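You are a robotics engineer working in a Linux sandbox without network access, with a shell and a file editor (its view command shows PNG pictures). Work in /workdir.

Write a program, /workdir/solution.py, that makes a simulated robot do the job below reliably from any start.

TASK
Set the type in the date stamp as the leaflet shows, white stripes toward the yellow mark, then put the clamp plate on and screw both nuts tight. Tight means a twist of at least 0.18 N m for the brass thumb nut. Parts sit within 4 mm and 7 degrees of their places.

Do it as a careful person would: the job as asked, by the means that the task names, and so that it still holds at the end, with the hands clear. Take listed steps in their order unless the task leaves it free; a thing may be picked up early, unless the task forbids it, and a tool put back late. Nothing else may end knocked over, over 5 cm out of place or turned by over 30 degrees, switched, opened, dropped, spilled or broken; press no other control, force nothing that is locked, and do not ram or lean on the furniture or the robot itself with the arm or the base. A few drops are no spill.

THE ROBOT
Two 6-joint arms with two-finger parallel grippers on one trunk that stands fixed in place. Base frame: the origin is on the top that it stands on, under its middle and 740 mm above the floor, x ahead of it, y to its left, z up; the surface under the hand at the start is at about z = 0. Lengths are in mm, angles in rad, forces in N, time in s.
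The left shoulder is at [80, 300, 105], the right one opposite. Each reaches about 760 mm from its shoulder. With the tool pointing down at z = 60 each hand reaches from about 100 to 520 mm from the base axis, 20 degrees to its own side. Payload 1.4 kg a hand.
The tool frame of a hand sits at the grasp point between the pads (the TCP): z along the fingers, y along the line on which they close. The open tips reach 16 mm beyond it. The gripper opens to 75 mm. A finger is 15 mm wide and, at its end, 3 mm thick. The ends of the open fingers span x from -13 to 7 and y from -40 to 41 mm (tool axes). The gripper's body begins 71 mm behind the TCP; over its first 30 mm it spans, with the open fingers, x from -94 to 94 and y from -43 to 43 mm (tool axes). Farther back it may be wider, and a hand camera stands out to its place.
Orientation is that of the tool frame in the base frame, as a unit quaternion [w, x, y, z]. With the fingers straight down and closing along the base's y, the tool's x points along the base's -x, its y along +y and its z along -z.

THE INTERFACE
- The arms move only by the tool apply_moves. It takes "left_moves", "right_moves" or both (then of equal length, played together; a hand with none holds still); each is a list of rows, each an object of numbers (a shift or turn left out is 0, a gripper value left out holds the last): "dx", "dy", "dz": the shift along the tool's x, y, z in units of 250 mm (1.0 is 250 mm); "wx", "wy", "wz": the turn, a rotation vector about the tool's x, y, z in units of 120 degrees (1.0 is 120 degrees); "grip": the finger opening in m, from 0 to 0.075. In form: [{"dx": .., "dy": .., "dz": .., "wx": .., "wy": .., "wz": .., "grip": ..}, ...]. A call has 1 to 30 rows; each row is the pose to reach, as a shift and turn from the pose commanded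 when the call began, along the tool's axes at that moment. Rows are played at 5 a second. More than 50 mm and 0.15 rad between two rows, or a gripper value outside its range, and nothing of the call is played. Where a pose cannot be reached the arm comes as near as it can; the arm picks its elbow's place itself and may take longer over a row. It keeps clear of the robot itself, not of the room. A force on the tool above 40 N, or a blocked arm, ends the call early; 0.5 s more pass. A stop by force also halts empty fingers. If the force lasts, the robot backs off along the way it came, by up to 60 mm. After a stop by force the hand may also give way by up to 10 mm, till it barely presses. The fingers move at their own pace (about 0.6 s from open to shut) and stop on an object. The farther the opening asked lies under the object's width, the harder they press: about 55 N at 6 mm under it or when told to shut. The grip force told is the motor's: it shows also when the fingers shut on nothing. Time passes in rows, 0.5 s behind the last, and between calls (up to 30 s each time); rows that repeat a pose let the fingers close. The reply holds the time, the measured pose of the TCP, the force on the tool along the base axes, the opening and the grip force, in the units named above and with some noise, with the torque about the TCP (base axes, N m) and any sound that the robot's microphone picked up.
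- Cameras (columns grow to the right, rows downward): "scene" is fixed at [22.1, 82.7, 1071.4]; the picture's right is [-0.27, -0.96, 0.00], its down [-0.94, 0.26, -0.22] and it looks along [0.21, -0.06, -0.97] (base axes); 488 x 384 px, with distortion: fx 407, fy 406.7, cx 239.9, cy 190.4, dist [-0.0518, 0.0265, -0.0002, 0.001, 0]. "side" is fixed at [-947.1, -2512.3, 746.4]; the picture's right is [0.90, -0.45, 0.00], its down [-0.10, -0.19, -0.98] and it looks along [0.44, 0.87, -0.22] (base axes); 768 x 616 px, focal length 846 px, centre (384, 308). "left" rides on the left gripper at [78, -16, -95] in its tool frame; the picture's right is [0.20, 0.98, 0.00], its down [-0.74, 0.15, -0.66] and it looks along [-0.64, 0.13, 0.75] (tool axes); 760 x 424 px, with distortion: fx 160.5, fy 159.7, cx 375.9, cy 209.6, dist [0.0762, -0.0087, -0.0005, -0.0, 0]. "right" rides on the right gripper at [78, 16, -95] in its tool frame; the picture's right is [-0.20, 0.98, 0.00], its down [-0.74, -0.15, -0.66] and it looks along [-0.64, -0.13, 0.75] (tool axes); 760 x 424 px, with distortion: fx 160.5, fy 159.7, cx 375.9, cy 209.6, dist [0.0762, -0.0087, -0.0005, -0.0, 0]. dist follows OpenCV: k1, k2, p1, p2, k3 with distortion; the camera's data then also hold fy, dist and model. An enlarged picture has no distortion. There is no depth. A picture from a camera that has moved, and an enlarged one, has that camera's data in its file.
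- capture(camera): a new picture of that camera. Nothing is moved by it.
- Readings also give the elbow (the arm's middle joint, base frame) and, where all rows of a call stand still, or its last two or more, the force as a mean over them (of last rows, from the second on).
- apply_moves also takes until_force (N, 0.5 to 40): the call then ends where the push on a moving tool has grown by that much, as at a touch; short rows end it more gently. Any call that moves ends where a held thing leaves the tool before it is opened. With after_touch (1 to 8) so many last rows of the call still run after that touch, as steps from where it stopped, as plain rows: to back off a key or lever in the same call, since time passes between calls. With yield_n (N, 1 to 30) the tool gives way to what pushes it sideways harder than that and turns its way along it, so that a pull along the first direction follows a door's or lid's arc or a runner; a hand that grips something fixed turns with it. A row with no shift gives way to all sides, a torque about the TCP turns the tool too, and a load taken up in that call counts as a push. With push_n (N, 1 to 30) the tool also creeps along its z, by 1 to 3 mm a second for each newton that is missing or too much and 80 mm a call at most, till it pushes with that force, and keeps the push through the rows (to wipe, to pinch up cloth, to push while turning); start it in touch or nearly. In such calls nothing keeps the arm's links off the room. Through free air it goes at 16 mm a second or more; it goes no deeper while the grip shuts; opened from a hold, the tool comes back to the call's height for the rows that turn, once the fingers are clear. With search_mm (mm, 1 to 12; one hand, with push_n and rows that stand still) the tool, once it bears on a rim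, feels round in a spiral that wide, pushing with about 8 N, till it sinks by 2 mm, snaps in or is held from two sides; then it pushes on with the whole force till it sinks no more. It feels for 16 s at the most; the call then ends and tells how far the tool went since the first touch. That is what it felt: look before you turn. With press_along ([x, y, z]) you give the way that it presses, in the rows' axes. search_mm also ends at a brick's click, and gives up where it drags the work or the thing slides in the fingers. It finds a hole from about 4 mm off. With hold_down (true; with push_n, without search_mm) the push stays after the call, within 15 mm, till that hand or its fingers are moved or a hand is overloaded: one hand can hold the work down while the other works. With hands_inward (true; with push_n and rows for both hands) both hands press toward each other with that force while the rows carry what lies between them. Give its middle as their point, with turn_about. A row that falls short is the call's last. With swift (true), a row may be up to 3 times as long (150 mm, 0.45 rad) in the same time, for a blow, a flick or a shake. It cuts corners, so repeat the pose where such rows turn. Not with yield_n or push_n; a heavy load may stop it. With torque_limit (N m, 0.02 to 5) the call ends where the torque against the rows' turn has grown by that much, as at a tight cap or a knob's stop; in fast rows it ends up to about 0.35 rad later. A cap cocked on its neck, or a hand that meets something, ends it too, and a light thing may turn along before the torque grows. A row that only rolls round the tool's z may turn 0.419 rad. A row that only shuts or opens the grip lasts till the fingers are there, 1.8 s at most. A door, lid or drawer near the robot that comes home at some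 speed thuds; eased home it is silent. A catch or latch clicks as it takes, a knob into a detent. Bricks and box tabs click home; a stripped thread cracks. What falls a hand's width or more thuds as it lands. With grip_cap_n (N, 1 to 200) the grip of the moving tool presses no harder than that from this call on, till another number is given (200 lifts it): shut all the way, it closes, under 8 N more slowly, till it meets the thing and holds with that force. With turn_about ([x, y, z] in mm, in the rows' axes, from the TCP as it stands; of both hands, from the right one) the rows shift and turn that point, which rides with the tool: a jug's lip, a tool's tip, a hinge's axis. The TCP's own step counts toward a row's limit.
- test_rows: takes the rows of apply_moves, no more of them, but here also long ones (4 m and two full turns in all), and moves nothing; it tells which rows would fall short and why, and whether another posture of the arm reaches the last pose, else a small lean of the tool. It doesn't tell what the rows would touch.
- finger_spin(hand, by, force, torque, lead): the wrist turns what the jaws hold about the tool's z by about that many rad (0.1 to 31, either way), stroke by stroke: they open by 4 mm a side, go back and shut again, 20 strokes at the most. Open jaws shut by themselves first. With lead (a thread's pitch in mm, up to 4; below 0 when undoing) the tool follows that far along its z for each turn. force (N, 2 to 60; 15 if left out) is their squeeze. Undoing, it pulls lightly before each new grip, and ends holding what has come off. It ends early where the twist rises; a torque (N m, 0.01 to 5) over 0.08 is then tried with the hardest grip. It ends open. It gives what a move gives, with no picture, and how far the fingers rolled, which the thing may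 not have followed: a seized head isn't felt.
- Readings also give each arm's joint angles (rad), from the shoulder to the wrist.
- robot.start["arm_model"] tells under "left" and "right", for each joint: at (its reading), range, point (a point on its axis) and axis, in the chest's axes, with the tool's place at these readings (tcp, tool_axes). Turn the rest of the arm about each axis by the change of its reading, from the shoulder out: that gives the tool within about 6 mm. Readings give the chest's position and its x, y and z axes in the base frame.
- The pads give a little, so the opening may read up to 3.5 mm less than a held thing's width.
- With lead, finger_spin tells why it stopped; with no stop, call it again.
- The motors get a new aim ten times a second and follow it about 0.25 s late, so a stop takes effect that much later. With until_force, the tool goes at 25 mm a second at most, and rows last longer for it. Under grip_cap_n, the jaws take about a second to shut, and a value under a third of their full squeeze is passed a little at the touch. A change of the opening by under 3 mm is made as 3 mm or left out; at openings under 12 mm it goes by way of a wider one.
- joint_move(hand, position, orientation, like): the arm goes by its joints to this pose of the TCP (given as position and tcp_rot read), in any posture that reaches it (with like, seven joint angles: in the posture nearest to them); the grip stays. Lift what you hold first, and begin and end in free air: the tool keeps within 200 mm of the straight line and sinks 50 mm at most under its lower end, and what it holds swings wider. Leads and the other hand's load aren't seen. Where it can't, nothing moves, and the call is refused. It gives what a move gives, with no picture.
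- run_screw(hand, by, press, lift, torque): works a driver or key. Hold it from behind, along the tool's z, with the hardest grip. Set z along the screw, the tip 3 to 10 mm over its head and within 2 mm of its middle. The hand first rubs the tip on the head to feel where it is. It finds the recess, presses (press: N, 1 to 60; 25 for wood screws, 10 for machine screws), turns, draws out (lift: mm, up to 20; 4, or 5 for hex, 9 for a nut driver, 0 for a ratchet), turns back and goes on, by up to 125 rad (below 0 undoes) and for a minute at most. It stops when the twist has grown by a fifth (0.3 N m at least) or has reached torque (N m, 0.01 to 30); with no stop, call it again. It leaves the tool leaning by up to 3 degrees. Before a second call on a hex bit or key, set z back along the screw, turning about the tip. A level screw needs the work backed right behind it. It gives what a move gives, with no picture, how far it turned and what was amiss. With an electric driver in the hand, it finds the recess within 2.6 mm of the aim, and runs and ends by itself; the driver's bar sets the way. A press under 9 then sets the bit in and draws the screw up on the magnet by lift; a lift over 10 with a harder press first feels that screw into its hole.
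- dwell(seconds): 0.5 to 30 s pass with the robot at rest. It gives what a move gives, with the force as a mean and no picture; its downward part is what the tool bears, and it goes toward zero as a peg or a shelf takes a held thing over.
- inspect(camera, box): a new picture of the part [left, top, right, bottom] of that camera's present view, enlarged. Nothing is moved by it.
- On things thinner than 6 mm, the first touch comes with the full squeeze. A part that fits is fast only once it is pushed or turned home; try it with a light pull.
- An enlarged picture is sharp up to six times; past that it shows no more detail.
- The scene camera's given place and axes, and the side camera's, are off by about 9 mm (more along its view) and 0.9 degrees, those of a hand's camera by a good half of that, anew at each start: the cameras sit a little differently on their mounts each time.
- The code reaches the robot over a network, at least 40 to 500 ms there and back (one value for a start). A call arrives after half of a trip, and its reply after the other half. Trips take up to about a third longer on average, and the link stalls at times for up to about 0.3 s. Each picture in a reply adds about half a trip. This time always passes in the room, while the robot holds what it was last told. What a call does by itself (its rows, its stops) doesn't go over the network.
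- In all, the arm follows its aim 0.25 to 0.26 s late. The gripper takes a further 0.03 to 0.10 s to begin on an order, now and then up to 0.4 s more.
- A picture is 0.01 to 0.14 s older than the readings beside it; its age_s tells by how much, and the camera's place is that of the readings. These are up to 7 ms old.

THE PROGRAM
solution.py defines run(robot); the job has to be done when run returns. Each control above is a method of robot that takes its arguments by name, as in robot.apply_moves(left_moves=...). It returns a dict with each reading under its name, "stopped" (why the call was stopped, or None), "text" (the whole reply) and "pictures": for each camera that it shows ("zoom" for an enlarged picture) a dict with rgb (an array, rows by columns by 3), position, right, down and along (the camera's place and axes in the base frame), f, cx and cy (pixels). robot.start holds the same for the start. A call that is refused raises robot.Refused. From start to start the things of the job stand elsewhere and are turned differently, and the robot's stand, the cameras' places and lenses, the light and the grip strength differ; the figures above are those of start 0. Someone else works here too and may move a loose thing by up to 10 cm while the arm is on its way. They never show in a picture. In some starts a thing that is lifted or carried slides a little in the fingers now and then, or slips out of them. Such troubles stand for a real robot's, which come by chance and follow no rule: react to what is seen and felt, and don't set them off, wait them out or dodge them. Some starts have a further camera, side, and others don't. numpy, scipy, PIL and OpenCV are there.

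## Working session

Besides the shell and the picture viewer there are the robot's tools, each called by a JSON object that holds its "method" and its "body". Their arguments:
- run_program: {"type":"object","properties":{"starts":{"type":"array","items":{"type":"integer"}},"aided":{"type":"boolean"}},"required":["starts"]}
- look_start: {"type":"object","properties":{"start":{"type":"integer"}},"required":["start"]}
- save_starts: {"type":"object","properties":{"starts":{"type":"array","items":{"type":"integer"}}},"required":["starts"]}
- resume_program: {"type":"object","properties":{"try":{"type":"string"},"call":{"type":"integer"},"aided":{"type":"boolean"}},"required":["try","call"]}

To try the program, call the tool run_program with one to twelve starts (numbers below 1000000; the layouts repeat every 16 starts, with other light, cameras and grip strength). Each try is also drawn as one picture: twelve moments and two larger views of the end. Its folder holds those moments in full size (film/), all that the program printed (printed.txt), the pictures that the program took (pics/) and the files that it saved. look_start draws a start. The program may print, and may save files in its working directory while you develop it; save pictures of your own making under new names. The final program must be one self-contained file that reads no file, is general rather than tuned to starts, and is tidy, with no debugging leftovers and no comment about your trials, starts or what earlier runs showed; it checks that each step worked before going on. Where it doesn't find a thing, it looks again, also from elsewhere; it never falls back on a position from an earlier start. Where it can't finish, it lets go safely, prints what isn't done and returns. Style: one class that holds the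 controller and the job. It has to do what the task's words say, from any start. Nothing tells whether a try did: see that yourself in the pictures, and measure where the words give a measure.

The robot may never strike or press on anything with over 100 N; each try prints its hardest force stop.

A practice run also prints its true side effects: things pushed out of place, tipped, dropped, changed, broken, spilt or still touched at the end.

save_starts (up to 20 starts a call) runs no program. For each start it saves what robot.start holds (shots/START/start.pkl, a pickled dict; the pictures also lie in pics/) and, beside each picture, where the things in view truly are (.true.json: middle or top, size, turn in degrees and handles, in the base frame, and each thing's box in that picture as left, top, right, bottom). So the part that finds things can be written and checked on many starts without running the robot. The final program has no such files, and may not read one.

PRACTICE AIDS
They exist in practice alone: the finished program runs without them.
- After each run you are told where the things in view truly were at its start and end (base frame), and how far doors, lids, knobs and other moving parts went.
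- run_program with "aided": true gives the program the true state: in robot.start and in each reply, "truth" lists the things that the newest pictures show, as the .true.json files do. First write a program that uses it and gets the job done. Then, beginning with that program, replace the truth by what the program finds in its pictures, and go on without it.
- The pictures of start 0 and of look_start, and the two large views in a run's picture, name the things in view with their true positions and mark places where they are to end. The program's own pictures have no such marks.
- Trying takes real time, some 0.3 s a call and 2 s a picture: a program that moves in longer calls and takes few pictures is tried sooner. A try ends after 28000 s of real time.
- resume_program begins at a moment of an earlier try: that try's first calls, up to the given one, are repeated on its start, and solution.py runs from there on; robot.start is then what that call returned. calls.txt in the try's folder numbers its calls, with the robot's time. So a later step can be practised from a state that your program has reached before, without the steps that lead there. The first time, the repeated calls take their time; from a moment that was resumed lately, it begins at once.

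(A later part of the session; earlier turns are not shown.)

```bash
cd /workdir && sed -n 420,730p src/b_see.py
```

```text
        mask = tints(view.rgb, view.level)[colour].astype(np.uint8)
        eye = self.where(view.camera)[:3, 3]
        join = 2 * int(1.5 * view.f / norm(eye - self.ground(view, view.size / 2, 12)) + 1) + 1
        mask = cv2.morphologyEx(mask, cv2.MORPH_CLOSE, np.ones((join, join), np.uint8))
        found = []
        for contour in cv2.findContours(mask, cv2.RETR_EXTERNAL, cv2.CHAIN_APPROX_SIMPLE)[0]:
            rim = cv2.convexHull(contour)[:, 0].astype(float)
            middle = (rim.min(0) + rim.max(0)) / 2
            spot = self.ground(view, middle, 12)
            scale = view.f / carry(inv(self.where(view.camera)), [spot])[0, 2]
            area = (cv2.contourArea(contour) + cv2.arcLength(contour, True) / 2) / scale ** 2
            in_reach = self.remoteness(spot) < 830 and spot[0] > -130
            printed = entry(self.fixtures["leaflet"][0], eye, spot[None], -8)[0] < 1
            if 70 < area < 6000 and in_reach and not printed:
                found.append(Record(rim=rim, middle=middle, spot=spot, scale=scale))
        return found

    def perched(self, part, place):
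        """Whether a part that may have fallen would be so near other things as to lie on them."""
        if part.parent is not None or not part.upset:
            return False
        points = carry(place, part.shape.point[::3])
        return self.room(points, np.zeros(len(points)), [part]) < 12

    def fallen(self, colour):
        return any(part.upset and part.parent is None and part.shape.colour == colour
                   for part in self.parts)

    def guesses(self, view, blob, parts):
        """Which parts, resting how, would look like the blob: (misfit, part, pose), best first."""
        fan = ring(1, 0)[:, :2]
        extent = (blob.rim @ fan.T).max(0) + 0.5
        to_camera = inv(self.where(view.camera))
        result = []
        for part in parts:
            shape = part.shape
            for (floor, _), rest in itertools.product(PERCHES[:1 + 2 * part.upset], shape.rests):
                places = pose(floor * Z) @ spins(48) @ rest
                height = carry(places[0], [shape.centre])[0, 2]
                places[:, :2, 3] += self.ground(view, blob.middle, height)[:2]
                pixels = self.pixels(view, carry(to_camera @ places, shape.corners))
                excess = extent - (pixels @ fan.T).max(1) - shape.rounding * blob.scale
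                shift = excess @ fan * 2 / len(fan)
                excess -= shift @ fan.T
                excess -= np.clip(excess.mean(1, keepdims=True), -1.5, 1.5)
                misfit = excess.std(1) / blob.scale + abs(excess.mean(1)) / blob.scale / 2
                best = misfit.argmin()
                places[best, :3, 3] += (self.ground(view, blob.middle + shift[best], height)
                                        - self.ground(view, blob.middle, height))
                if floor == 0 or self.perched(part, places[best]):
                    result.append((misfit[best] + 0.8 * (rest[2, 2] < 0.9), part, places[best]))
        return sorted(result, key=lambda guess: guess[0])

    def try_guess(self, part, view, place, error):
        """Fit a part that is supposed to rest at about this place."""
        seen = inv(self.where(view.camera)) @ place
        slope = adjoint(seen) @ self.sensitivity(view.camera)
        axes = np.kron(np.eye(2), place[:3, :3])
        deviations = (PERCH_DOUBT * self.perched(part, place)
                      + (error, error, 0.5, 0.01, 0.01, error / part.shape.radius))
        spread = axes.T @ np.diag(np.square(deviations)) @ axes
        ray = np.r_[unit(inv(seen)[:3, 3]), 0, 0, 0]
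        doubt = slope @ self.covariance @ slope.T
        spread[3:, 3:] += doubt[3:, 3:]
        return self.fit(part, view, seen, spread + 2 * np.outer(ray, ray) * np.trace(doubt[:3, :3]))

    def accept_guess(self, part, view, place, fit):
        """Take over a fit that was made from a guess; a part that has moved begins afresh."""
        seen, _, spread = self.expectation(part, view.camera)
        twin = min(spins(2), key=lambda twin: norm(between(seen, fit.seen @ twin)[3:]))
        if part in self.nuts:
            twin = twin @ pose(turn=between(fit.seen @ twin, seen)[5] * Z)
        fit.seen, turn = fit.seen @ twin, adjoint(twin)
        fit.information, fit.pull = turn @ fit.information @ turn.T, turn @ fit.pull
        offset = between(seen, fit.seen)
        doubt = spread + inv(fit.information + np.diag(np.repeat([0.01, 30], 3)))
        if not part.known or offset @ inv(doubt) @ offset > 25:
            for other in self.loose():
                if norm(self.where(other)[:3, 3] - place[:3, 3]) < 12:
                    other.known = False
            deviations = PERCH_DOUBT * self.perched(part, place) + (40, 40, 0.4, 0.004, 0.004, 0.3)
            self.attach(part, None, place @ twin, deviations)
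            part.facing = 0
        self.absorb(part, view.camera, fit)
        self.read_mark(part, view)

    def loose(self):
        return [part for part in self.parts if part.known and part.parent is None]

    def whole(self, view, blob, colour):
        """Whether a blob is neither cut by the picture's border nor partly covered."""
        rim = blob.rim + 2.5 * blob.scale * unit(blob.rim - blob.middle + 1e-6)
        if (rim < 1).any() or (rim > view.size - 2).any():
            return False
        height = 55 if self.fallen(colour) else 6
        points = np.array([self.ground(view, pixel, height) for pixel in rim])
        eye = self.where(view.camera)[:3, 3]
        covers = [part.shape.solids[0] @ inv(self.where(part))
                  for part in self.parts if part.known and part.shape.colour != colour]
        covered = any((entry(planes, eye, points, -3) < 1).any() for planes in covers)
        margin = 16 if view.name == "scene" else 3
        return not covered and not self.behind_robot(view.camera, points, margin).any()

    def identify(self, view, blob, colour):
        """Make out which part a blob is, and take its pose; gives the part or None."""
        if not self.whole(view, blob, colour):
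            return None
        parts = [part for part in self.parts
                 if part.shape.colour == colour and (part.parent is None or not part.known)]
        if colour == "brass":    # the nuts are alike: it is one that was near, else a missing one
            parts.sort(key=lambda nut: norm(self.middle(nut) - blob.spot) if nut.known else 45)
            del parts[1:]
        trials = []
        for misfit, part, place in self.guesses(view, blob, parts)[:3]:
            fit = self.try_guess(part, view, place, 1.5) if misfit < 2.5 else None
            if self.convincing(fit) and fit.share > 0.55 and fit.support > 0.75:
                unlikely = 0.2 * (place[2, 2] < 0.9 and not part.upset)
                if place[2, 2] < -0.9:    # upside down, a nut shows the same edges and its hub
                    unlikely += -0.15 if part in self.nuts else 0.05
                trials.append((fit.support - 0.1 * misfit - unlikely, part, place, fit))
        if not trials:
            return None
        _, part, place, fit = max(trials, key=lambda trial: trial[0])
        self.accept_guess(part, view, place, fit)
        return part

    def scan(self, view, template, cell, yaws):
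        """The places on the table at which a template of greyness and darkness matches best."""
        xs, ys = np.arange(-400, 1150, cell), np.arange(-950, 1000, cell)
        floor = np.stack(np.meshgrid(xs, ys, [0.0], indexing="ij"), -1)[:, :, 0]
        layers = {}
        for z in sorted({0, *template[:, 2]}):
            points = (floor + z * Z).reshape(-1, 3)
            in_camera = carry(inv(self.where(view.camera)), points)
            pixels = self.pixels(view, in_camera)
            shown = (in_camera[:, 2] > 20) & (pixels > 0).all(1) & (pixels < view.size - 1).all(1)
            shown[shown] = ~(self.behind_robot(view.camera, points[shown], 10)
                             | self.behind_leaflet(view.camera, points[shown]))
            rgb = np.log(self.sample(view.rgb, pixels.reshape(len(xs), -1, 2)) + 8)
            looks = np.stack([rgb[..., 2] - rgb[..., 0], -rgb.mean(2)], -1)
            shown = shown.reshape(looks.shape[:2])
            if z == 0:
                ahead = norm(floor[..., :2] - (280, 50), axis=2) < 320
                table = np.median(looks[shown & ahead], axis=0)
            looks = np.clip((looks - table - (0.08, 0.45)) / (0.06, 0.25), -1, 1)
            grey, dark = np.moveaxis(looks, -1, 0)
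            layers[z] = np.stack([np.minimum(grey, -dark), dark]).astype(np.float32) * shown
        rim = int(np.ceil(norm(template[:, :2], axis=1).max() / cell))
        total = np.zeros((len(yaws), len(xs) - 2 * rim, len(ys) - 2 * rim), np.float32)
        for sums, yaw in zip(total, yaws):
            cells = np.rint(carry(pose(turn=yaw * Z), template[:, :3])[:, :2] / cell).astype(int)
            for (i, j), (z, *weights) in zip(rim + cells, template[:, 2:]):
                for layer, weight in zip(layers[z], weights):
                    if weight:
                        sums += np.float32(weight) * layer[i:i + sums.shape[0], j:j + sums.shape[1]]
        found, near = [], int(50 / cell)
        for _ in range(4):
            k, i, j = np.unravel_index(total.argmax(), total.shape)
            found.append((total[k, i, j] / abs(template[:, 3:]).sum(),
                          pose((xs[i + rim], ys[j + rim], 0), yaws[k] * Z)))
            total[:, max(i - near, 0):i + near, max(j - near, 0):j + near] = -np.inf
        return found

    def find_leaflet(self, view):
        """Find the leaflet, which stands with its back to a wall; tells how well it matched."""
        yaws = np.radians(np.arange(-210, 31, 3))
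        score, place = self.scan(view, leaflet_template(), 10, yaws)[0]
        if self.leaflet is None or score > self.leaflet.score:
            self.leaflet = Record(score=score, seen=inv(self.where(view.camera)) @ place)
        return self.leaflet.score

    def map_room(self):
        """Fence off the leaflet, the wall behind it, and all that is well aside of the things."""
        camera = self.where(self.cameras["scene"])
        place = camera @ self.leaflet.seen
        # The camera's pose is corrected as time goes on; the leaflet stays on the table.
        ray = (place - camera)[:3, 3]
        place = pose(camera[:3, 3] - ray * camera[2, 3] / ray[2],
                     np.arctan2(place[1, 0], place[0, 0]) * Z)
        self.fixtures["leaflet"] = (solid(LEAFLET) @ inv(place), 12)
        for slant in (-0.05, 0.05):    # the leaflet may stand a little askew
            self.fixtures["wall", slant] = (np.array([[slant, -1, 0, 102]]) @ inv(place), 12)
        self.screens = [solid(LEAFLET) @ inv(place), np.array([[0, -1, 0, 95]]) @ inv(place)]
        things = [carry(self.where(part), part.shape.corners) for part in self.loose()]
        points = np.vstack([carry(place, box((-190, 190), [-100], [0])), [0, 0, 0],
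                            *(arm.base[:3, 3] for arm in self.arms), *things])
        self.table = solid(np.vstack([points * (1, 1, 0) + z * Z for z in (-900, 900)]))
        for name, way in (("left side", -place[:3, 0]), ("right side", place[:3, 0])):
            self.fixtures[name] = (np.r_[-way, (points @ way).max() + 150][None], 5)

    def confirm(self, name, part, place):
        """Fit the holder or the plate about where its template matched."""
        view = self.photo(name, carry(place, part.shape.corners), 25)
        eye = self.where(view.camera)[:3, 3]
        trials = []
        for height, tilt in PERCHES:
            guess = pose((eye - place[:3, 3]) * height / eye[2]) @ place @ pose(turn=tilt)
            perched = self.perched(part, guess)
            fit = self.try_guess(part, view, guess, 4) if perched or height == 0 else None
            if self.convincing(fit) and fit.share > 0.45 and fit.support > 0.72 + 0.06 * perched:
                trials.append((guess, fit))
        if trials:
            self.accept_guess(part, view, *max(trials, key=lambda trial: trial[1].support))

    def discover(self, name):
        """Take a closer look at all that a camera shows and that isn't accounted for."""
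        if not self.holder.known and self.holder.facing:
            self.holder.known = self.follow_holder(name, 5)
        view = self.photo(name)
        for part, weights in ((self.plate, (0, 1)), (self.holder, (1, 0))):
            if not part.known:
                bare = all(other.parent is not part for other in self.parts)
                template = slab_template(part.shape.top, weights, bare)
                for score, place in self.scan(view, template, 5, np.radians(range(0, 180, 4))):
                    if score > 0.42 and not part.known:
                        self.confirm(name, part, place)
        corners = [(0, 0), (0, 1), (1, 0), (1, 1)] if name == "scene" else []
        for corner in [None, *corners]:
            if all(part.known for part in self.blocks + self.nuts):
                break
            view = view if corner is None else self.photo(name, corner=corner)
            for blob, colour in self.strangers(view):
                if self.whole(view, blob, colour):
                    self.notice(self.photo(name, blob.spot[None], 50))

    def strangers(self, view):
        """The blobs where no part of their colour, nor the yellow mark, is known to be."""
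        for colour in SMALL_PART_COLOURS:
            alike = [part for part in self.parts if part.shape.colour == colour]
            alike += [self.holder] * (colour == "brass" and not self.fallen(colour))
            for blob in self.blobs(view, colour):
                eye = self.where(view.camera)[:3, 3]
                bounds = [part.shape.bounds @ inv(self.where(part)) for part in alike if part.known]
                if all(entry(planes, eye, blob.spot[None], 2)[0] == np.inf for planes in bounds):
                    yield blob, colour

    def notice(self, view):
        """Make out the strangers in a picture."""
        for blob, colour in self.strangers(view):
            self.identify(view, blob, colour)

    def register(self, name):
        """Line a camera up roughly, by the shift that brings most of its blobs onto known parts."""
        view = self.photo(name)
        pairs = [(part, blob) for colour in SMALL_PART_COLOURS for blob in self.blobs(view, colour)
                 for part in self.loose() if part.shape.colour == colour and blob.scale > 0.35
                 and norm((blob.spot - self.where(part)[:3, 3])[:2]) < 75
                 and self.whole(view, blob, colour)]
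        if not pairs:
            return
        centres = np.array([self.middle(part) for part, _ in pairs])
        shifts = np.array([self.ground(view, blob.middle, centre[2]) - centre
                           for (_, blob), centre in zip(pairs, centres)])
        slack = 8 + 0.08 * norm(centres[:, None] - centres, axis=2)
        agree = norm(shifts[:, None] - shifts, axis=2) < slack
        for k in np.flatnonzero(agree[np.argmax(agree.sum(1) - norm(shifts, axis=1) / 40)]):
            part, blob = pairs[k]
            seen, _, spread = self.expectation(part, view.camera)
            centre = carry(seen, [part.shape.centre])[0]
            ray = unit(np.r_[(blob.middle - view.centre) / view.f, 1])
            step = np.r_[seen[:3, :3].T @ (ray * (ray @ centre) - centre), 0, 0, 0]
            across = np.pad(np.eye(3) - np.outer(ray @ seen[:3, :3], ray @ seen[:3, :3]), (0, 3))
            if step @ inv(spread + 16 * np.eye(6)) @ step < 14:
                fit = Record(seen=moved(seen, step), information=across / 16, pull=0)
                self.absorb(part, view.camera, fit)

    def close_up(self, name, part, border=10):
        """A picture enlarged round a part, with a border for the doubt about its place."""
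        doubt = np.trace(self.expectation(part, self.cameras[name])[2][:3, :3]) ** 0.5
        return self.photo(name, carry(self.where(part), part.shape.corners), border + 2 * doubt)

    def look(self, name, part):
        """Picture a part and refine its pose; tells whether it was made out."""
        if self.perched(part, self.where(part)):
            self.loosen(part, PERCH_DOUBT / 3)
        view = self.close_up(name, part)
        colour = part.shape.colour
        if part.parent is None and colour in SMALL_PART_COLOURS:
            for blob in sorted(self.blobs(view, colour),
                               key=lambda blob: norm(blob.spot - self.where(part)[:3, 3]))[:2]:
                if self.identify(view, blob, colour) is part:
                    return True
        return part.known and self.track(part, view)

    def follow_holder(self, name, shift):
        """Refine the holder's pose, as it may have slid; once the plate is on, that shows it."""
        self.loosen(self.holder, shift * np.array([1, 1, 0, 0, 0, 0.007]))
        shown = self.plate if self.plate.parent is self.holder else self.holder
        return self.track(shown, self.close_up(name, shown))

    def fills(self, block, view):
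        """Whether a block's colour shows where it should stand; None if that place is hidden."""
        half = block.shape.corners[:, 0].max() - 2
        points = box(np.linspace(-half, half, 9), (-5, 0, 5), (16, 22, 28))
        points = carry(self.where(block), points)
        pixels = self.pixels(view, carry(inv(self.where(view.camera)), points))
        inside = ((pixels > 0) & (pixels < view.size)).all(1)
        clear = inside & ~self.hidden(block, view.camera, points)
        if clear.sum() < 10:
            return None
        coloured = tints(self.sample(view.rgb, pixels[clear]), view.level)[block.shape.colour]
        return bool(coloured.mean() > 0.2)

    def find_fingertips(self, arm):
        """The fingertips in a hand's picture show how its camera sits."""
        tips = Record(name="fingertips", parent=arm, local=SAME, state=None,
                      shape=fingertip_shape(arm.gap))
        return self.track(tips, self.close_up(arm.name, tips, 0))
```

```bash
cd /workdir && cat src/c_move.py
```

```text
    # ---------------------------------------------------------------------- keeping clear

    @staticmethod
    def spheres(arm, joints, gap):
        """Centres and radii of spheres that cover an arm, for one posture or many."""
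        frames = arm_frames(arm.base, joints)
        wrist = [(WRIST, 0, 0, 36), (66, 0, 64, 41), (0, 0, 0, 40)]
        forearm = [(x, 0, 60, 36) for x in (50, 95, 140, 185)] + [(8, 0, 32, 55)]
        upper_arm = [(0, 0, 255, 50)] + [(0, 0, z, 36) for z in (200, 150, 100, 50, 0)]
        groups = [np.array(group) for group in
                  (hand_spheres(arm.side, gap), wrist, forearm, upper_arm, [(0, 0, -62, 40)])]
        centres = [carry(frames[k], group[:, :3]) for k, group in zip((6, 3, 2, 1, 0), groups)]
        return np.concatenate(centres, -2), np.vstack(groups)[:, 3]

    def room(self, centres, radii, spare=()):
        """How far groups of spheres stay from the fixtures and the parts, beyond the margins."""
        obstacles = [(planes, 3) for planes, _ in self.body] + list(self.fixtures.values())
        for part in self.parts:
            if part.known and part not in spare and part.parent not in self.arms:
                to_part = inv(self.where(part))
                obstacles += [(planes @ to_part, 2.0) for planes in part.shape.solids]
        return outside(obstacles, centres, radii)

    def partner(self, arm):
        return self.arms[arm is self.arms[0]]

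    def own_clearance(self, arm, postures, gap, alone=False):
        """The room between an arm and the rest of the robot, which judges that by its readings."""
        spheres = self.spheres(arm, postures - arm.offset, gap)
        hand = stretch(spheres, np.flatnonzero(spheres[1][GRIPPER_PART] > 10))
        upper, upper_radii = stretch(spheres, UPPER_PART)
        room = np.minimum(apart(*hand, upper, upper_radii + GUARDS),
                          apart(*stretch(spheres, WRIST_PART), upper, upper_radii + 20))
        frames = arm_frames(arm.base, postures - arm.offset)
        room = np.minimum(room, (inv(frames[0]) @ frames[4])[..., 0, 3] - 60)    # the wrist's lead
        other, moving = self.partner(arm), stretch(spheres, MOVING_PART)
        others, radii = self.spheres(other, other.reading, other.gap)
        guards = np.maximum(np.pad(GUARDS, (len(radii) - len(GUARDS), 0)), 22)
        others = stretch((others, radii + guards), FIXED_PART if alone else radii > 10)
        room = np.min([room, apart(*moving, *others), outside(self.body, *moving)], 0)
        for posture, excess in arm.refusals:
            room = room - excess * np.exp(-np.square(postures - posture).sum(-1) / 0.3)
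        return room

    def clearance(self, arm, postures, gap, spare=(), loaded=True, alone=False):
        """The room round an arm and its load; `alone` supposes the other arm to make way."""
        room = self.own_clearance(arm, postures, gap, alone)
        spheres = self.spheres(arm, postures, gap)
        centres, radii = stretch(spheres, MOVING_PART)
        if loaded and arm.held is not None:
            tools = arm_frames(arm.base, postures)[-1]
            points = carry(tools @ arm.held.local, arm.held.shape.point[::6])
            small = np.ones(points.shape[-2])
            other = self.partner(arm)
            others = self.spheres(other, self.posture(other), other.gap)
            others = stretch(others, FIXED_PART) if alone else others
            room = np.min([room, apart(points, 4 * small, *stretch(spheres, UPPER_PART)),
                           apart(points, 12 * small, *others)], 0)
            centres, radii = np.concatenate([centres, points], -2), np.r_[radii, small]
        floor = 0 if all(part.known for part in self.parts) else 35    # over what isn't found yet
        room = np.minimum(room, (centres[..., 2] - radii).min(-1) - floor)
        return np.minimum(room, self.room(centres, radii, spare))

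    @staticmethod
    def leeway(arm, postures):
        """How far postures are from the joints' limits; negative where there is no posture."""
        readings = postures - arm.offset
        margins = np.minimum(readings - arm.lowest, arm.highest - readings)
        return np.nan_to_num(margins.min(-1), nan=-1)

    @staticmethod
    def subdivide(arm, postures, shift, turn):
        """Postures along a path that is straight in the joints, in steps no larger than given."""
        result = [postures[0]]
        for first, second in zip(postures, postures[1:]):
            tools = arm_frames(arm.base, np.linspace(first, second, 17))[-1]
            shifts = norm(np.diff(tools[:, :3, 3], axis=0), axis=1) / shift
            turns = norm(np.diff(tools[:, :3, :3], axis=0), axis=(1, 2)) / 2 ** 0.5 / turn
            way = np.r_[0, np.cumsum(np.maximum(shifts, turns) + 1e-6)]
            marks = np.linspace(0, way[-1], int(way[-1]) + 2)[1:]
            shares = np.interp(marks, way, np.linspace(0, 1, 17))
            result += list(first + shares[:, None] * (second - first))
        return np.array(result)

    def route(self, arm, goal, gap):
        """Postures that lead to the goal with room to spare; None if no way is found."""
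        ends = np.array([self.posture(arm), goal])
        rooms = self.clearance(arm, ends, gap)
        places = arm_frames(arm.base, ends)[-1][:, :3, 3]
        lifts = np.array([(0, -0.5 / reach, -0.5 / 280, 0.3 / 280, 0, 0)
                          for reach in norm((places - arm.base[:3, 3])[:, :2], axis=1)])
        heights = [(0, 0), (0, 30), (30, 0), (30, 30), (60, 60), (100, 100)]
        best = Record(cost=np.inf)
        for trial in range(600):
            scatter = self.random.normal(size=(4, 6)) * (0.3, 0.3, 0.3, 0.2, 0.2, 0.6)
            if trial < 40 or trial % 4 == 0:
                plain = trial < len(heights)
                height = heights[trial] if plain else self.random.uniform(0, 120, 2)
                stops = np.linspace(*(ends + lifts * np.reshape(height, (2, 1))), 4)
                stops[1:3] += (scatter[0] + scatter[1:3] / 2) * (0 if plain else min(trial / 40, 2))
            else:
                stops = best.stops + scatter * self.random.uniform(size=(4, 1)) ** 3
            stops = np.clip(stops, np.minimum(arm.lowest + arm.offset + 0.03, ends.min(0)),
                            np.maximum(arm.highest + arm.offset - 0.03, ends.max(0)))
            postures = self.subdivide(arm, [ends[0], *stops, goal], 12, 0.08)
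            distances = norm(arm_frames(arm.base, postures)[-1][:, :3, 3] - places[:, None], axis=2)
            needed, wished = (np.minimum((rooms[:, None] + rate * distances).min(0), most) - 2
                              for rate, most in ((0.03, 6), (0.15, 14)))
            room = self.clearance(arm, postures, gap)
            lack = np.maximum(needed - room, 0).sum()
            cost = 100 + lack if lack else (wished - room).max()
            if cost < best.cost:
                best = Record(cost=cost, stops=stops)
            if best.cost < trial / 10:
                break
        return self.corners([ends[0], *best.stops, goal]) if best.cost < 100 else None

    @staticmethod
    def corners(path):
        """A path from its second posture on, with a halt at each bend, lest the arm cut it."""
        path = [path[0], *(b for a, b in zip(path, path[1:]) if norm(b - a) > 1e-6)]
        bends = [b for a, b, c in zip(path, path[1:], path[2:])
                 if unit(b - a) @ unit(c - b) < 0.999]
        return [*np.repeat(np.reshape(bends, (-1, 6)), 2, 0), path[-1]]

    # ----------------------------------------------------------------------------- moving

    def call(self, control, **arguments):
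        """Use a control of the robot and take in its readings."""
        try:
            reply = getattr(self.robot, control)(**arguments)
        except self.robot.Refused as refusal:
            raise RuntimeError(f"{control} was refused: {refusal}") from refusal
        for arm in self.arms:
            self.read(arm, reply)
        return reply

    def play(self, arm, commands, gap=None, **options):
        """Command these joint readings, one a row; tells whether no torque limit ended the move."""
        twisting = "torque_limit" in options
        for first in range(0, len(commands), 22):
            path = np.array([arm.command, *commands[first:first + 22]])
            tools = arm_frames(arm.base, path)[-1]
            steps = np.array([between(tools[0], tool) for tool in tools[1:]])
            steps /= np.repeat([250, np.radians(120)], 3)
            rows = [dict(zip(("dx", "dy", "dz", "wx", "wy", "wz"), row)) for row in steps.tolist()]
            if gap is not None:
                rows[0]["grip"] = min(float(gap), 75) / 1000
            reply = self.call("apply_moves", **{arm.name + "_moves": rows}, **options)
            arm.command = path[-1]
            if (reply["stopped"] or "out of reach" in reply["text"]
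                    or abs(arm.reading - arm.command).max() > (0.3 if twisting else 0.09)):
                arm.command, arm.astray = arm.reading, True
                if "would meet" in reply["text"]:
                    self.shy_away(arm, path)
                elif twisting:
                    return False
                raise RuntimeError(f"the {arm.name} arm stopped short")
        return True

    def shy_away(self, arm, path):
        """The robot wouldn't come closer to itself: note the place, and go back a little."""
        here = self.posture(arm)
        arm.refusals.append((here, max(self.own_clearance(arm, here, arm.gap), 0) + 5))
        self.regain(arm, path[max(norm(path - arm.reading, axis=1).argmin() - 2, 0)])

    def follow(self, arm, postures, gap=None, pace=38, free=True, **options):
        """Move through true postures. Each joint's command leads by what friction holds it back."""
        path = np.array([arm.reading, *(np.array(postures) - arm.offset - arm.drift)])
        extreme = turning = arm.reading
        commands = [arm.command]
        for aim in self.subdivide(arm, path, pace, 0.125)[1:]:
            ahead = (aim - extreme) * (2 * arm.rising - 1)
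            turns = ahead < -0.003
            arm.rising = arm.rising ^ turns
            turning = np.where(turns, extreme, turning)
            extreme = np.where(turns | (ahead > 0), aim, extreme)
            commands.append(aim - arm.lag[arm.rising, range(6)])
        arrived = self.play(arm, self.subdivide(arm, commands, 47, 0.142)[1:], gap, **options)
        if free and abs(arm.reading - aim).max() < 0.025:
            surprise = np.where(abs(aim - turning) > 0.006, arm.reading - aim, 0)
            arm.lag += 0.1 * surprise
            arm.lag[arm.rising, range(6)] += 0.15 * surprise
        return arrived

    def settle(self, arm, target, tolerance=0.7):
        """Nudge the joints that fall short of a pose nearby: they stick and slip."""
        for _ in range(4):
            miss = between(self.where(arm), target)
            if norm(miss * (1, 1, 0, 30, 30, 60)) < tolerance and abs(miss[2]) < 2:
                return
            need = self.reach(arm, target) - self.posture(arm)
            back = need * (2 * arm.rising - 1) < 0
            turns = back & (abs(need) > 0.0025)
            arm.rising = arm.rising ^ turns
            lead = np.where(turns, -0.7 * arm.lag[arm.rising, range(6)], arm.command - arm.reading)
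            self.play(arm, [arm.reading + lead + need * (turns | ~back)])

    def reach(self, arm, tool):
        posture = arm_joints(arm.base, tool)
        if self.leeway(arm, posture).min() < 0.004:
            raise RuntimeError(f"a pose is out of the {arm.name} arm's reach")
        return posture

    def glide(self, arm, target, gap=None, pace=10, free=True):
        """Move the tool along a straight line."""
        here = self.where(arm)
        step = between(here, target)
        count = int(max(norm(step[:3]) / pace, norm(step[3:]) / 0.1)) + 1
        tools = np.array([moved(here, step * k / count) for k in range(1, count + 1)])
        self.follow(arm, self.reach(arm, tools), gap, 1.2 * pace, free)

    def rise(self, arm, height):
        """Lift the tool straight up; where its reach ends, the shoulder does the rest."""
        heights = np.linspace(0, height, int(height / 12) + 2)
        postures = [self.posture(arm)]
        for step in heights[1:]:
            posture = arm_joints(arm.base, pose(step * Z) @ self.where(arm))
            if self.leeway(arm, posture) < 0.01:
                distance = norm((self.where(arm) - arm.base)[:2, 3])
                posture = postures[-1] - heights[1] / distance * np.eye(6)[1]
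            postures.append(posture)
        self.follow(arm, postures[1:], pace=15, free=False)

    def grip(self, arm, gap):
        self.play(arm, [arm.command], gap)

    def regain(self, arm, readings=None):
        """After a stop the commanded pose isn't known; a move by the joints sets it anew."""
        if arm.astray:
            tool = arm_frames(arm.base, arm.reading if readings is None else readings)[-1]
            orientation = np.roll(Rotation.from_matrix(tool[:3, :3]).as_quat(), 1)
            self.call("joint_move", hand=arm.name, position=tool[:3, 3].tolist(),
                      orientation=orientation.tolist(), like=list(arm.angles))
            arm.command, arm.astray = arm_joints(arm.base, tool), False

    def make_way(self, arm, postures):
        """Move the other arm off if it is near these postures."""
        other = self.partner(arm)
        others = stretch(self.spheres(other, self.posture(other), other.gap), MOVING_PART)
        if apart(*self.spheres(arm, np.array(postures), 75), *others).min() < 50:
            self.park(other, away_from=postures)

    def travel(self, arm, goal, gap=None):
        """Go to a posture, round all that is in the way; the other arm makes way if it has to."""
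        self.regain(arm)
        width = max(arm.gap, gap or 0)
        self.make_way(arm, [goal])
        path = self.route(arm, goal, width)
        if path is None:
            straight = self.subdivide(arm, [self.posture(arm), goal], 80, 1)
            self.park(self.partner(arm), away_from=straight)
            path = self.route(arm, goal, width)
        if path is None:
            raise RuntimeError(f"no way is free for the {arm.name} arm")
        self.follow(arm, path, gap)

    def park(self, arm, swing=0.0, away_from=()):
        """Fold an arm up, swung about that far inward, and clear of these postures of the other."""
        self.regain(arm)
        other = self.partner(arm)
        swings = np.outer(np.linspace(-1.5, 1.5, 21), np.eye(6)[0])
        postures = np.vstack([FOLDED + swings, RAISED + swings])
        merit = (5 * np.minimum(self.clearance(arm, postures, 75), 20)
                 - 15 * abs(postures[:, 0] + arm.side * swing) + 25 * postures[:, 2])
        moving = stretch(self.spheres(arm, postures, 75), MOVING_PART)
        for posture in away_from:
            distance = apart(*moving, *self.spheres(other, posture, 75))
            merit += 2 * np.minimum(distance, 60) / len(away_from)
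        for goal in postures[np.argsort(-merit)[:4]]:
            if norm(goal - self.posture(arm)) < 0.1:
                return
            path = self.route(arm, goal, arm.gap)
            if path is not None:
                self.follow(arm, path)
                return

    # --------------------------------------------------------------------------- planning

    def grasp_costs(self, arm, part, places, grasps, seating=False):
        """What it costs to have each grasp on a part at each place, and at which of its twins."""
        twins = part.shape.twins
        tools = (places[:, None] @ twins)[:, :, None] @ np.array([grasp.tool for grasp in grasps])
        away = tools.copy()
        away[..., :3, 3] += 42 * (Z if seating else -tools[..., :3, 2])
        postures = arm_joints(arm.base, np.array([tools, away]))
        slack = 0.02 if part.parent is arm else 0
        leeway = self.leeway(arm, postures).min(0) + slack
        tilt = np.arccos(np.clip(-tools[..., 2, 2], -1, 1))
        costs = np.full(tilt.shape, np.inf)
        widths = np.array([grasp.width for grasp in grasps])
        spare = [part, self.holder, self.plate] if seating and part not in self.blocks else [part]
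        for width in set(widths):
            fit = (leeway > 0.04) & (tilt < 1.1) & (widths == width)
            if fit.any():
                room = self.clearance(arm, postures[:, fit], width + 8, spare, loaded=False,
                                      alone=True).min(0) + 100 * slack
                costs[fit] = np.where(room > 0, 0.6 * np.exp(-room / 5), np.inf)
        costs += [grasp.cost for grasp in grasps]
        if seating and part in self.nuts:    # there has to be room for the first turn
            turnable = np.all([np.roll(costs, k, 1) < np.inf for k in range(4)], 0)
            strokes = turnable.sum(1, keepdims=True)
            costs += np.where(strokes > 0, 0.4 * np.maximum(4 - strokes, 0), np.inf)
        costs += (8 if seating else 0.8) * tilt ** 2 + 0.4 * np.exp(-np.maximum(leeway, 0) / 0.12)
        for name, failure in part.failures:
            near = norm((tools - failure)[..., :3, :] * (60, 60, 60, 1), axis=(-1, -2)) < 15
            costs += 0.7 * near * (name == arm.name)
        return costs.min(1), costs.argmin(1)

    def relay_places(self, part, rests):
        """Poses on free stretches of the table where a part can be set down to be taken anew."""
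        shape = part.shape
        spots = box(np.arange(-60, 640, 30), np.arange(-560, 560, 30), [15])
        spots = spots[(np.c_[spots, np.ones(len(spots))] @ self.table.T).max(1) < -25]
        merit = np.minimum(self.room(spots[:, None], np.zeros(1), [part]), shape.radius + 40)
        for arm in self.arms:
            distance = norm((spots - arm.base[:3, 3])[:, :2], axis=1)
            merit -= 0.08 * np.maximum(abs(distance - 320) - 80, 0)
        merit -= 0.03 * norm(spots - self.where(part)[:3, 3], axis=1)
        turns = spins(12)[:, None] @ np.array(rests)
        places = []
        for _ in range(9):
            spot = spots[merit.argmax()]
            merit[norm(spots - spot, axis=1) < 80] = -np.inf
            places += list(pose(spot * (1, 1, 0)) @ turns.reshape(-1, 4, 4))
        points = carry(np.array(places), shape.point[::4])
        inside = (points @ self.table[:, :3].T + self.table[:, 3]).max((1, 2)) < 0
        room = self.room(points, np.zeros(points.shape[1]), [part])
        return np.array(places)[inside & (room > 10)]

    def free_seats(self, part):
        """The poses on the holder that a part may take."""
        return [seat for seat in part.places
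                if not any(other is not part and other.parent is self.holder and other.known
                           and other.shape.colour == part.shape.colour
                           and norm((other.local - seat)[:3, 3]) < 8 for other in self.parts)]

    def relay_costs(self, arm, part, goals, places, grasps):
        """The costs and twins of grasp_costs, for goals on the holder and places on the table."""
        return map(np.vstack, zip(self.grasp_costs(arm, part, goals, grasps, seating=True),
                                  self.grasp_costs(arm, part, places, grasps)))

    def plan(self, part):
        """The next move toward a part's seat: an arm and a grasp or, if it is held, where it goes.

        It tries the direct way first, then by setting the part down upright, then in any way.
        """
        seats = self.free_seats(part)
        goals = self.where(self.holder) @ np.array(seats)
        grasps = part.shape.grasps
        # A block that stands free turns with the closing pads, so it may be taken a little askew.
        standing = part in self.blocks and part.parent is None
        twists = np.array([0, -0.2, 0.2, -0.4, 0.4] if standing else [0])
        middle = self.middle(part)
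        starts = np.array([pose(middle, twist * Z) @ pose(-middle) @ self.where(part)
                           for twist in twists])
        for rests in ([], part.shape.rests[:1], part.shape.rests):
            places = self.relay_places(part, rests) if rests else goals[:0]
            costs = np.hstack([next(self.relay_costs(arm, part, goals, places, grasps))
                               for arm in self.arms])
            value = np.r_[np.zeros(len(goals)), np.full(len(places), np.inf)]
            for _ in range(4):
                onward = (costs + value[:, None]).min(0) + 1
                value[len(goals):] = (costs + onward).min(1)[len(goals):]
            if part.parent in self.arms:
                hold = Record(tool=inv(part.local), width=part.parent.gap, cost=0)
                own, twins = self.relay_costs(part.parent, part, goals, places, [hold])
                total = own[:, 0] + value + 1
            else:
                own, twins = np.concatenate([self.grasp_costs(arm, part, starts, grasps)
                                             for arm in self.arms], -1)
                total = (own + onward + 4 * abs(twists)[:, None]).ravel()
            best = total.argmin()
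            if total[best] < (np.inf if rests else 2.4):
                twin = part.shape.twins[int(twins.flat[best])]
                if part.parent in self.arms:
                    return Record(seated=best < len(goals), place=[*seats, *places][best] @ twin)
                twist, side, choice = np.unravel_index(best, (len(twists), 2, len(grasps)))
                tool = inv(self.where(part)) @ starts[twist] @ twin @ grasps[choice].tool
                return Record(arm=self.arms[side], width=grasps[choice].width, tool=tool)
        return None

    def viewpoint(self, arms, parts, weights):
        """An arm and a posture from which its camera sees many of the parts, and their marks."""
        places = np.array([self.where(part) for part in parts])
        targets = np.array([self.middle(part) for part in parts])
        # Once the type is set, each row hides the inner side of the other.
        outer = np.array([np.sign(part.local[1, 3] * part.local[1, 1]) for part in parts])
        outer *= [part.parent is self.holder for part in parts]
        best = Record(merit=-np.inf)
        for arm in arms:
            postures = self.random.uniform((-1.7, -0.7, -0.9, 0, -0.5, -1.9),
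                                           (1.7, 1.1, 1.0, 1.5, 0.5, 1.9), (9000, 6))
            tools = arm_frames(arm.base, postures)[-1]
            keep = (abs(tools[:, 2, 3] - 150) < 55) & (tools[:, 2, 2] < -0.75)
            keep &= self.leeway(arm, postures) > 0.06
            postures, cameras = postures[keep], tools[keep] @ self.cameras[arm.name].local
            seen = carry(inv(cameras), targets)
            distance = norm(seen, axis=2)
            across, down = np.moveaxis(seen[..., :2] / np.maximum(seen[..., 2:], 1), -1, 0)
            visible = (abs(across) < 1.2) & (down > -0.85) & (down < -0.25) & (distance < 420)
            eyes = np.moveaxis(carry(inv(places), cameras[:, :3, 3]), 0, 1)
            aside = np.where(outer, outer * eyes[..., 1], abs(eyes[..., 1]))
            worth = np.where([part.shape.mark is not None for part in parts],
                             np.clip(aside / distance ** 2 * 800 - 0.8, 0.1, 1), 0.5)
            merit = (visible * worth) @ weights - 0.15 * norm(postures - self.posture(arm), axis=1)
            merit[self.clearance(arm, postures, 75, alone=True) < 25] = -np.inf
            k = merit.argmax()
            if merit[k] > best.merit:
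                shown = [parts[i] for i in np.argsort(-worth[k] * weights) if visible[k, i]]
                best = Record(merit=merit[k], arm=arm, posture=postures[k], parts=shown)
        if best.merit == -np.inf:
            raise RuntimeError("there is no place to look from")
        return best
```

```bash
cd /workdir && sed -n 1,370p src/d_job.py
```

```text
    # --------------------------------------------------------------------------- surveying

    def missing(self):
        return [part for part in self.parts if not part.known]

    def search(self):
        """Look for the missing parts from above and from the hands, moving the arms in between."""
        swings = [(), (0, 0), (1.1, -0.5), (-0.5, 1.1)]
        for attempt in range(32):
            if attempt < len(swings) or attempt % 4 == 0:
                scatter = self.random.uniform(-0.8, 1.3, 2)
                for arm, swing in zip(self.arms, swings[attempt] if attempt < 4 else scatter):
                    self.park(arm, swing)
                names = ["scene"] + [arm.name for arm in self.arms] * (attempt > 1)
            else:
                names = [self.roam(self.arms[attempt % 2])]
            for name in names:
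                self.discover(name)
                if not self.missing():
                    return
        raise LookupError("not found: " + ", ".join(part.name for part in self.missing()))

    def roam(self, arm):
        """Point a hand's camera at some stretch of the table; gives the camera's name."""
        spots = self.random.uniform((0, -350, 0), (550, 350, 0), (12, 3))
        probes = [Record(parent=None, local=pose(spot), shape=self.nuts[0].shape)
                  for spot in spots + arm.base[:3, 3] * (1, 1, 0)]
        try:
            self.travel(arm, self.viewpoint([arm], probes, np.ones(len(probes))).posture)
        except RuntimeError:
            self.recover(arm)
        return arm.name

    def unread(self, parts):
        """The parts of which it isn't known yet which way their mark faces."""
        return [part for part in parts
                if part.shape.mark and part.facing < (2 if part is self.holder else 1)]

    def visit(self, arms, parts, gap=None, count=4):
        """Look at some parts from the side with a hand's camera, the unread ones above all.

        With a gap, the camera is checked on the fingertips first; tells whether those showed.
        """
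        unread = self.unread(parts)
        weights = np.array([1 if part in unread else 0.25 for part in parts])
        stand = self.viewpoint(arms, parts, weights)
        self.travel(stand.arm, stand.posture, gap)
        checked = gap is not None and self.find_fingertips(stand.arm)
        if gap is not None:
            self.register(stand.arm.name)
        chosen = [part for k, part in enumerate(stand.parts) if part in unread or k < count]
        for part in sorted(chosen, key=lambda part: part.shape.radius > 50):
            self.look(stand.arm.name, part)
        return checked

    def calibrate(self, arm):
        """Learn how a hand's camera sits and how its joints read, from a few looks round."""
        gaps = [75, 20]
        for _ in range(5):
            if gaps and self.visit([arm], self.loose(), gaps[0]):
                gaps.pop(0)
        self.park(arm)

    def survey(self):
        """Find everything, and learn the errors of cameras and joints from several views."""
        if self.find_leaflet(self.photo("scene")) < 0.68:
            for arm in self.arms:
                self.regain(arm)
                self.follow(arm, [FOLDED - 0.8 * arm.side * np.eye(6)[0]])
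            self.find_leaflet(self.photo("scene"))
        self.map_room()
        self.search()
        self.map_room()
        for arm in self.arms:
            self.calibrate(arm)
        self.map_room()

    def locate(self, part):
        """Make sure that it is known where all parts are, and how this one and the holder face."""
        for attempt in range(7):
            if self.missing():
                self.search()
            if self.perched(part, self.where(part)):
                self.visit(self.arms, [part])
            unread = self.unread([part, self.holder])
            if not unread:
                return
            self.visit(self.arms, self.unread(self.loose()) if attempt == 0 else unread, count=0)
            if attempt % 3 == 2:
                for lost in self.unread([part, self.holder]):
                    lost.known = False
        raise RuntimeError(f"can't tell which way the {unread[0].name} faces")

    # --------------------------------------------------------------------------- handling

    def approach(self, part, grasp, gap):
        """Bring the open hand to where it stands back from a part, and follow the part by sight."""
        arm, back = grasp.arm, pose(-42 * Z)
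        for _ in range(3):
            self.travel(arm, self.reach(arm, self.where(part) @ grasp.tool @ back), gap)
            offset = between(self.where(arm), self.sight(arm, part) @ grasp.tool @ back)
            if norm(offset[3:]) > 0.5 or norm(offset[:3]) > 25:
                raise RuntimeError(f"the {part.name} has been moved")
            if norm(offset[:2]) < 6 and norm(offset[3:]) < 0.1:
                break

    def sight(self, arm, part):
        """A part's pose after one more look at it."""
        if not self.look(arm.name, part):
            part.known = False
            raise RuntimeError(f"the {part.name} isn't where it was")
        if self.unread([part]):
            raise RuntimeError(f"the {part.name} has been moved")
        return self.where(part)

    def pick(self, part, grasp):
        """Take a part with the planned grasp and lift it."""
        arm, target = grasp.arm, self.where(part) @ grasp.tool
        part.failures.append((arm.name, target))
        goal = self.reach(arm, target)
        gaps = grasp.width + np.array([16, 12, 8])
        rooms = [self.clearance(arm, goal, gap, [part], alone=True) for gap in gaps]
        gap = gaps[np.argmax(np.minimum(rooms, min(max(rooms), 1) - 1e-3))]
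        if self.where(self.partner(arm))[2, 3] < 130:
            self.park(self.partner(arm))
        self.make_way(arm, [goal])
        self.approach(part, grasp, gap)
        self.glide(arm, self.where(part) @ grasp.tool @ pose(-27 * Z), pace=8)
        target = self.sight(arm, part) @ grasp.tool
        if norm(between(self.where(arm), target)[:2]) > 12:
            raise RuntimeError(f"the {part.name} has been moved")
        if self.clearance(arm, self.reach(arm, target), gap - 2, [part]) < -2:
            raise RuntimeError(f"there is no room to take the {part.name}")
        self.settle(arm, target @ pose(-26 * Z), (gap - grasp.width) / 6)
        self.glide(arm, target @ pose(-9 * Z), pace=14)
        if part is self.plate:    # it is thin, so the fingertips go right down to the table
            target = pose(-1.5 * Z) @ target
        self.glide(arm, target, pace=5)
        self.settle(arm, target, 2.5)
        self.grip(arm, 0)
        if not -4.5 < arm.gap - grasp.width < 2.5:
            self.grip(arm, gap)
            self.loosen(part, (4, 4, 0, 0, 0, 0.2))
            part.upset = True
            raise RuntimeError(f"the {part.name} wasn't gripped as planned")
        in_slot = part in self.blocks and part.parent is self.holder
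        self.take_hold(arm, part)
        if in_slot:
            target = pose((HOLDER_TOP - SLOT_FLOOR) * Z) @ target
            self.glide(arm, target, pace=3, free=False)
        self.glide(arm, pose(6 * Z) @ target @ pose(-2 * Z), pace=5, free=False)
        self.glide(arm, pose(4 * Z) @ target @ pose(-38 * Z), pace=16)
        self.check_hold(arm)
        part.failures.pop()

    def take_hold(self, arm, part):
        """The pads centre what they grip and turn it square to the closing line."""
        local = inv(self.where(arm)) @ self.where(part)
        closing = local[1, :3]
        axis = unit(closing * (1, 1, 0)) if part in self.nuts else np.rint(closing)
        centre = carry(local, [part.shape.centre])[0] * (1, 0, 1)
        squaring = pose(centre, np.cross(local[:3, :3] @ axis, Y)) @ pose(-local[:3, 3])
        place = self.where(arm) @ squaring @ local @ pose(-part.shape.centre)
        self.attach(part, arm, place, (1.5, 0.5, 1.5, 0.01, 0.03, 0.01))
        arm.held, arm.width, arm.doubts = part, arm.gap, 0

    def check_hold(self, arm):
        """See how the part sits in the fingers now: it may have slid."""
        part = arm.held
        if arm.gap > arm.width - 4:
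            view = self.close_up(arm.name, part)
            for slide in (0.5, 4):
                self.loosen(part, slide * np.array([1, 0.1, 1, 0.003, 0.03, 0.003]))
                if self.track(part, view):
                    arm.doubts = 0
                    return
        arm.doubts += 1
        raise RuntimeError(f"the {part.name} isn't in the fingers as it should be")

    def release(self, arm, parent, place, deviations, gap):
        self.attach(arm.held, parent, place, deviations)
        arm.held = None
        self.grip(arm, gap)

    def set_down(self, arm, place, check=True):
        """Put the held part on the table."""
        part = arm.held
        part.failures.append((arm.name, place @ inv(part.local)))
        self.travel(arm, self.reach(arm, pose(4 * Z) @ place @ inv(part.local) @ pose(-38 * Z)))
        if check:
            self.check_hold(arm)
        target = place @ inv(part.local)
        self.glide(arm, pose(3 * Z) @ target @ pose(-5 * Z), pace=14)
        self.glide(arm, pose(-0.7 * Z) @ target, pace=4, free=False)
        self.release(arm, None, place, (2, 2, 0.4, 0.004, 0.004, 0.04), arm.width + 13)
        self.glide(arm, target @ pose(-42 * Z), pace=14)
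        part.failures.pop()

    def lay_aside(self, arm):
        """Put the held part on a free stretch of the table, upright or else as it is held."""
        part = arm.held
        tilted = self.where(part).copy()
        tilted[:3, 3] = 0
        tilted[2, 3] = part.shape.rounding - carry(tilted, part.shape.corners)[:, 2].min()
        for rest in (SAME, tilted, pose(12 * Z) @ tilted):
            places = self.relay_places(part, [rest])
            hold = Record(tool=inv(part.local), width=arm.gap, cost=0)
            costs, twins = self.grasp_costs(arm, part, places, [hold])
            if np.isfinite(costs).any():
                best = costs.argmin()
                self.set_down(arm, places[best] @ part.shape.twins[twins[best, 0]], check=False)
                self.lose(part)
                return
        raise RuntimeError(f"there is no place to put the {part.name} down")

    def lose(self, part):
        """Note that a part has to be searched for, and may have tumbled."""
        part.known, part.parent, part.upset = False, None, True
        if part is self.plate:
            part.shape = plate_shape()

    @staticmethod
    def shoving_tools(part, place, way):
        """Costs and poses for shut fingers that move a part this way, from behind or by its top."""
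        centre = carry(place, [part.shape.centre])[0] * (1, 1, 0)
        ahead, aside, heights = ((carry(place, part.shape.point) - centre)
                                 @ np.c_[way, np.cross(Z, way), Z]).T
        rear = ahead[abs(aside) < 25].min()
        floor = max(heights[(abs(aside) < 25) & (ahead < rear + 8)].min() - 1, 0)
        behind = pose(centre + way * (rear - 5) + floor * Z, np.arctan2(way[1], way[0]) * Z)
        options = []
        for lean in np.radians([0, 25, -25, 40, -40, 50, -50, 56, -56, 61, -61]):
            height = 3 + 10 * np.cos(lean) + 3 * abs(np.sin(lean))
            tool = behind @ pose(height * Z, (np.pi + lean) * X) @ pose((-5, 0, -6))
            options.append((lean ** 2, tool))
        # The last resort is to drag it by its top, as it may slip or topple.
        top = pose(centre + (heights[np.hypot(ahead, aside) < 15].max() - 4) * Z)
        for spin, lean in itertools.product(spins(12), np.radians([0, -25])):
            options.append((6 + lean ** 2, top @ spin @ DOWN @ pose(turn=lean * Y) @ pose(-16 * Z)))
        return map(np.array, zip(*options))

    def shoves(self, part, place):
        """The shoves that the arms can give a part at this place."""
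        points = carry(place, part.shape.point[::4])
        for shift in np.vstack([ring(distance, 0, 32) for distance in (40, 70, 100)]):
            path = points + np.outer((0, 0.3, 0.65, 1), shift)[:, None]
            room = self.room(path, np.zeros(len(points)), [part])
            if room.min() < min(room[0] - 0.5, 2):
                continue
            costs, tools = self.shoving_tools(part, place, unit(shift))
            stroke = shift + 6 * unit(shift)    # the fingers begin a little behind the part
            stages = [tools @ pose(-42 * Z), *(pose(k * stroke) @ tools for k in (0, 0.5, 1))]
            for arm in self.arms:
                postures = arm_joints(arm.base, np.array(stages))
                fit = self.leeway(arm, postures).min(0) > 0.05
                if fit.any():
                    room = self.clearance(arm, postures[:, fit], 0, [part], alone=True)
                    fit[fit] = room.min(0) > 1.5
                if fit.any():
                    best = np.where(fit, costs, np.inf).argmin()
                    yield Record(cost=1 + costs[best] + norm(shift) / 200, arm=arm,
                                 tool=tools[best], shift=shift, stroke=stroke)

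    def plan_shove(self, part):
        """The first of the shoves that bring a part to where it can be gripped."""
        def promise(end):
            return end.cost + max(self.remoteness(end.place[:3, 3]) - 620, 0) / 30

        best = Record(cost=np.inf, first=None)
        ends = [Record(cost=0, place=self.where(part), first=None)]
        for _ in range(12):
            start = min(ends, key=promise)
            for shove in self.shoves(part, start.place):
                end = Record(cost=start.cost + shove.cost, place=pose(shove.shift) @ start.place,
                             first=start.first or shove)
                ends.append(end)
                if end.cost < best.cost:    # best if it also does where the shove falls short
                    places = np.array([end.place, pose(-14 * unit(shove.shift)) @ end.place])
                    full, short = np.min([self.grasp_costs(arm, part, places, part.shape.grasps)[0]
                                          for arm in self.arms], (0, 2))
                    cost = end.cost + full + 3 * (short == np.inf)
                    if cost < best.cost:
                        best = Record(cost=cost, first=end.first)
            ends = [end for end in ends if promise(end) + 2.5 < best.cost
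                    and norm((end.place - start.place)[:3, 3]) > 30]
            if not ends:
                break
        return best.first

    def shove(self, part):
        """Where no grasp is to be had, move a part over the table to a better place."""
        place = self.where(part)
        if self.perched(part, place):    # how it comes to lie can't be foreseen; just get it clear
            shove = min(self.shoves(part, place), default=None,
                        key=lambda shove: shove.cost + self.random.uniform(0, 3)
                        + 3 * self.perched(part, pose(shove.shift) @ place))
        else:
            shove = self.plan_shove(part)
        if shove is None:    # look at it anew, and allow less for the doubt about the leaflet
            planes, margin = self.fixtures["leaflet"]
            part.known, self.fixtures["leaflet"] = False, (planes, max(margin - 4, 0))
            raise RuntimeError(f"no way to handle the {part.name} was found")
        arm = shove.arm
        self.make_way(arm, [self.reach(arm, pose(shove.stroke) @ shove.tool)])
        self.travel(arm, self.reach(arm, shove.tool @ pose(-42 * Z)), 0)
        tool = pose((self.sight(arm, part) - place)[:3, 3]) @ shove.tool
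        self.settle(arm, tool @ pose(-36 * Z), 1.5)
        self.glide(arm, tool @ pose(-12 * Z), pace=8)
        self.glide(arm, tool, pace=4, free=False)
        part.known = False
        self.glide(arm, pose(shove.stroke) @ tool, pace=5, free=False)
        self.rise(arm, 50)

    # ------------------------------------------------------------------------- assembling

    def look_at_holder(self, arm, insist=True):
        seen = self.follow_holder(arm.name, 0.3) or self.follow_holder(arm.name, 2)
        if insist and not seen:
            self.holder.known = False
            raise RuntimeError("the holder isn't where it was")
        return seen

    def miss(self, part, seat):
        """How a part lies off its seat: shift and turn along the holder's axes."""
        offset = between(self.where(self.holder) @ seat, self.where(part))
        return np.r_[seat[:3, :3] @ offset[:3], seat[:3, :3] @ offset[3:]]

    def over(self, arm, seat, x=0, y=0, z=0, yaw=0):
        """The tool's pose with the held part that far off its seat, along the holder's axes."""
        place = self.where(self.holder) @ pose((x, y, z)) @ seat @ pose(turn=yaw * Z)
        return place @ inv(arm.held.local)

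    def hover(self, arm, seat, offsets):
        """Bring the held part to the first of these offsets from a seat where the holder shows."""
        offsets = np.array([*offsets, (0, 0, 42)])
        postures = [arm_joints(arm.base, self.over(arm, seat, *offset)) for offset in offsets]
        usable = [k for k, posture in enumerate(postures) if self.leeway(arm, posture) > 0.015
                  and self.clearance(arm, posture, arm.gap, alone=True) > -2]
        for k in usable:
            self.travel(arm, postures[k])
            if self.look_at_holder(arm, insist=k == usable[-1]):
                self.check_hold(arm)
                return offsets[k]
        raise RuntimeError(f"there is no room to bring the {arm.held.name} over its place")

    def lower(self, arm, seat, heights, sweeps):
        """Lower the held part by stages, rubbing it to and fro where it rests on an edge."""
        for height in heights:
            self.glide(arm, self.over(arm, seat, z=height), pace=3, free=False)
            for sweep in [*sweeps, None]:
                miss = self.miss(arm.held, seat)
                if miss[2] < max(height, 0) + 2.2:
                    break
                if sweep is None:
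                    return False
                if norm(miss[:2]) > 1.5:
                    self.glide(arm, self.over(arm, seat, *(miss[:3] + 3 * Z)), pace=3, free=False)
                    self.settle(arm, self.over(arm, seat, z=miss[2] + 3))
                x, y, yaw = np.array(sweep) * np.copysign(1, -miss[[0, 1, 5]] @ sweep)
                tools = [self.over(arm, seat, k * x, k * y, height, k * yaw) for k in (0, 1, -1, 0)]
                self.follow(arm, self.reach(arm, np.array(tools)), pace=1.5, free=False)
        return True

    def leave_on_holder(self, arm, seat, gap):
        """Let the held part go in its seat, and look how it sits there."""
        part = arm.held
        play = ((1, 0.5, 1, 0.02, 0.02, 0.02) if part in self.blocks
                else (0.6, 0.6, 0.4, 0.002, 0.002, 0.005))
        self.release(arm, self.holder, self.where(self.holder) @ seat, play, gap)
```

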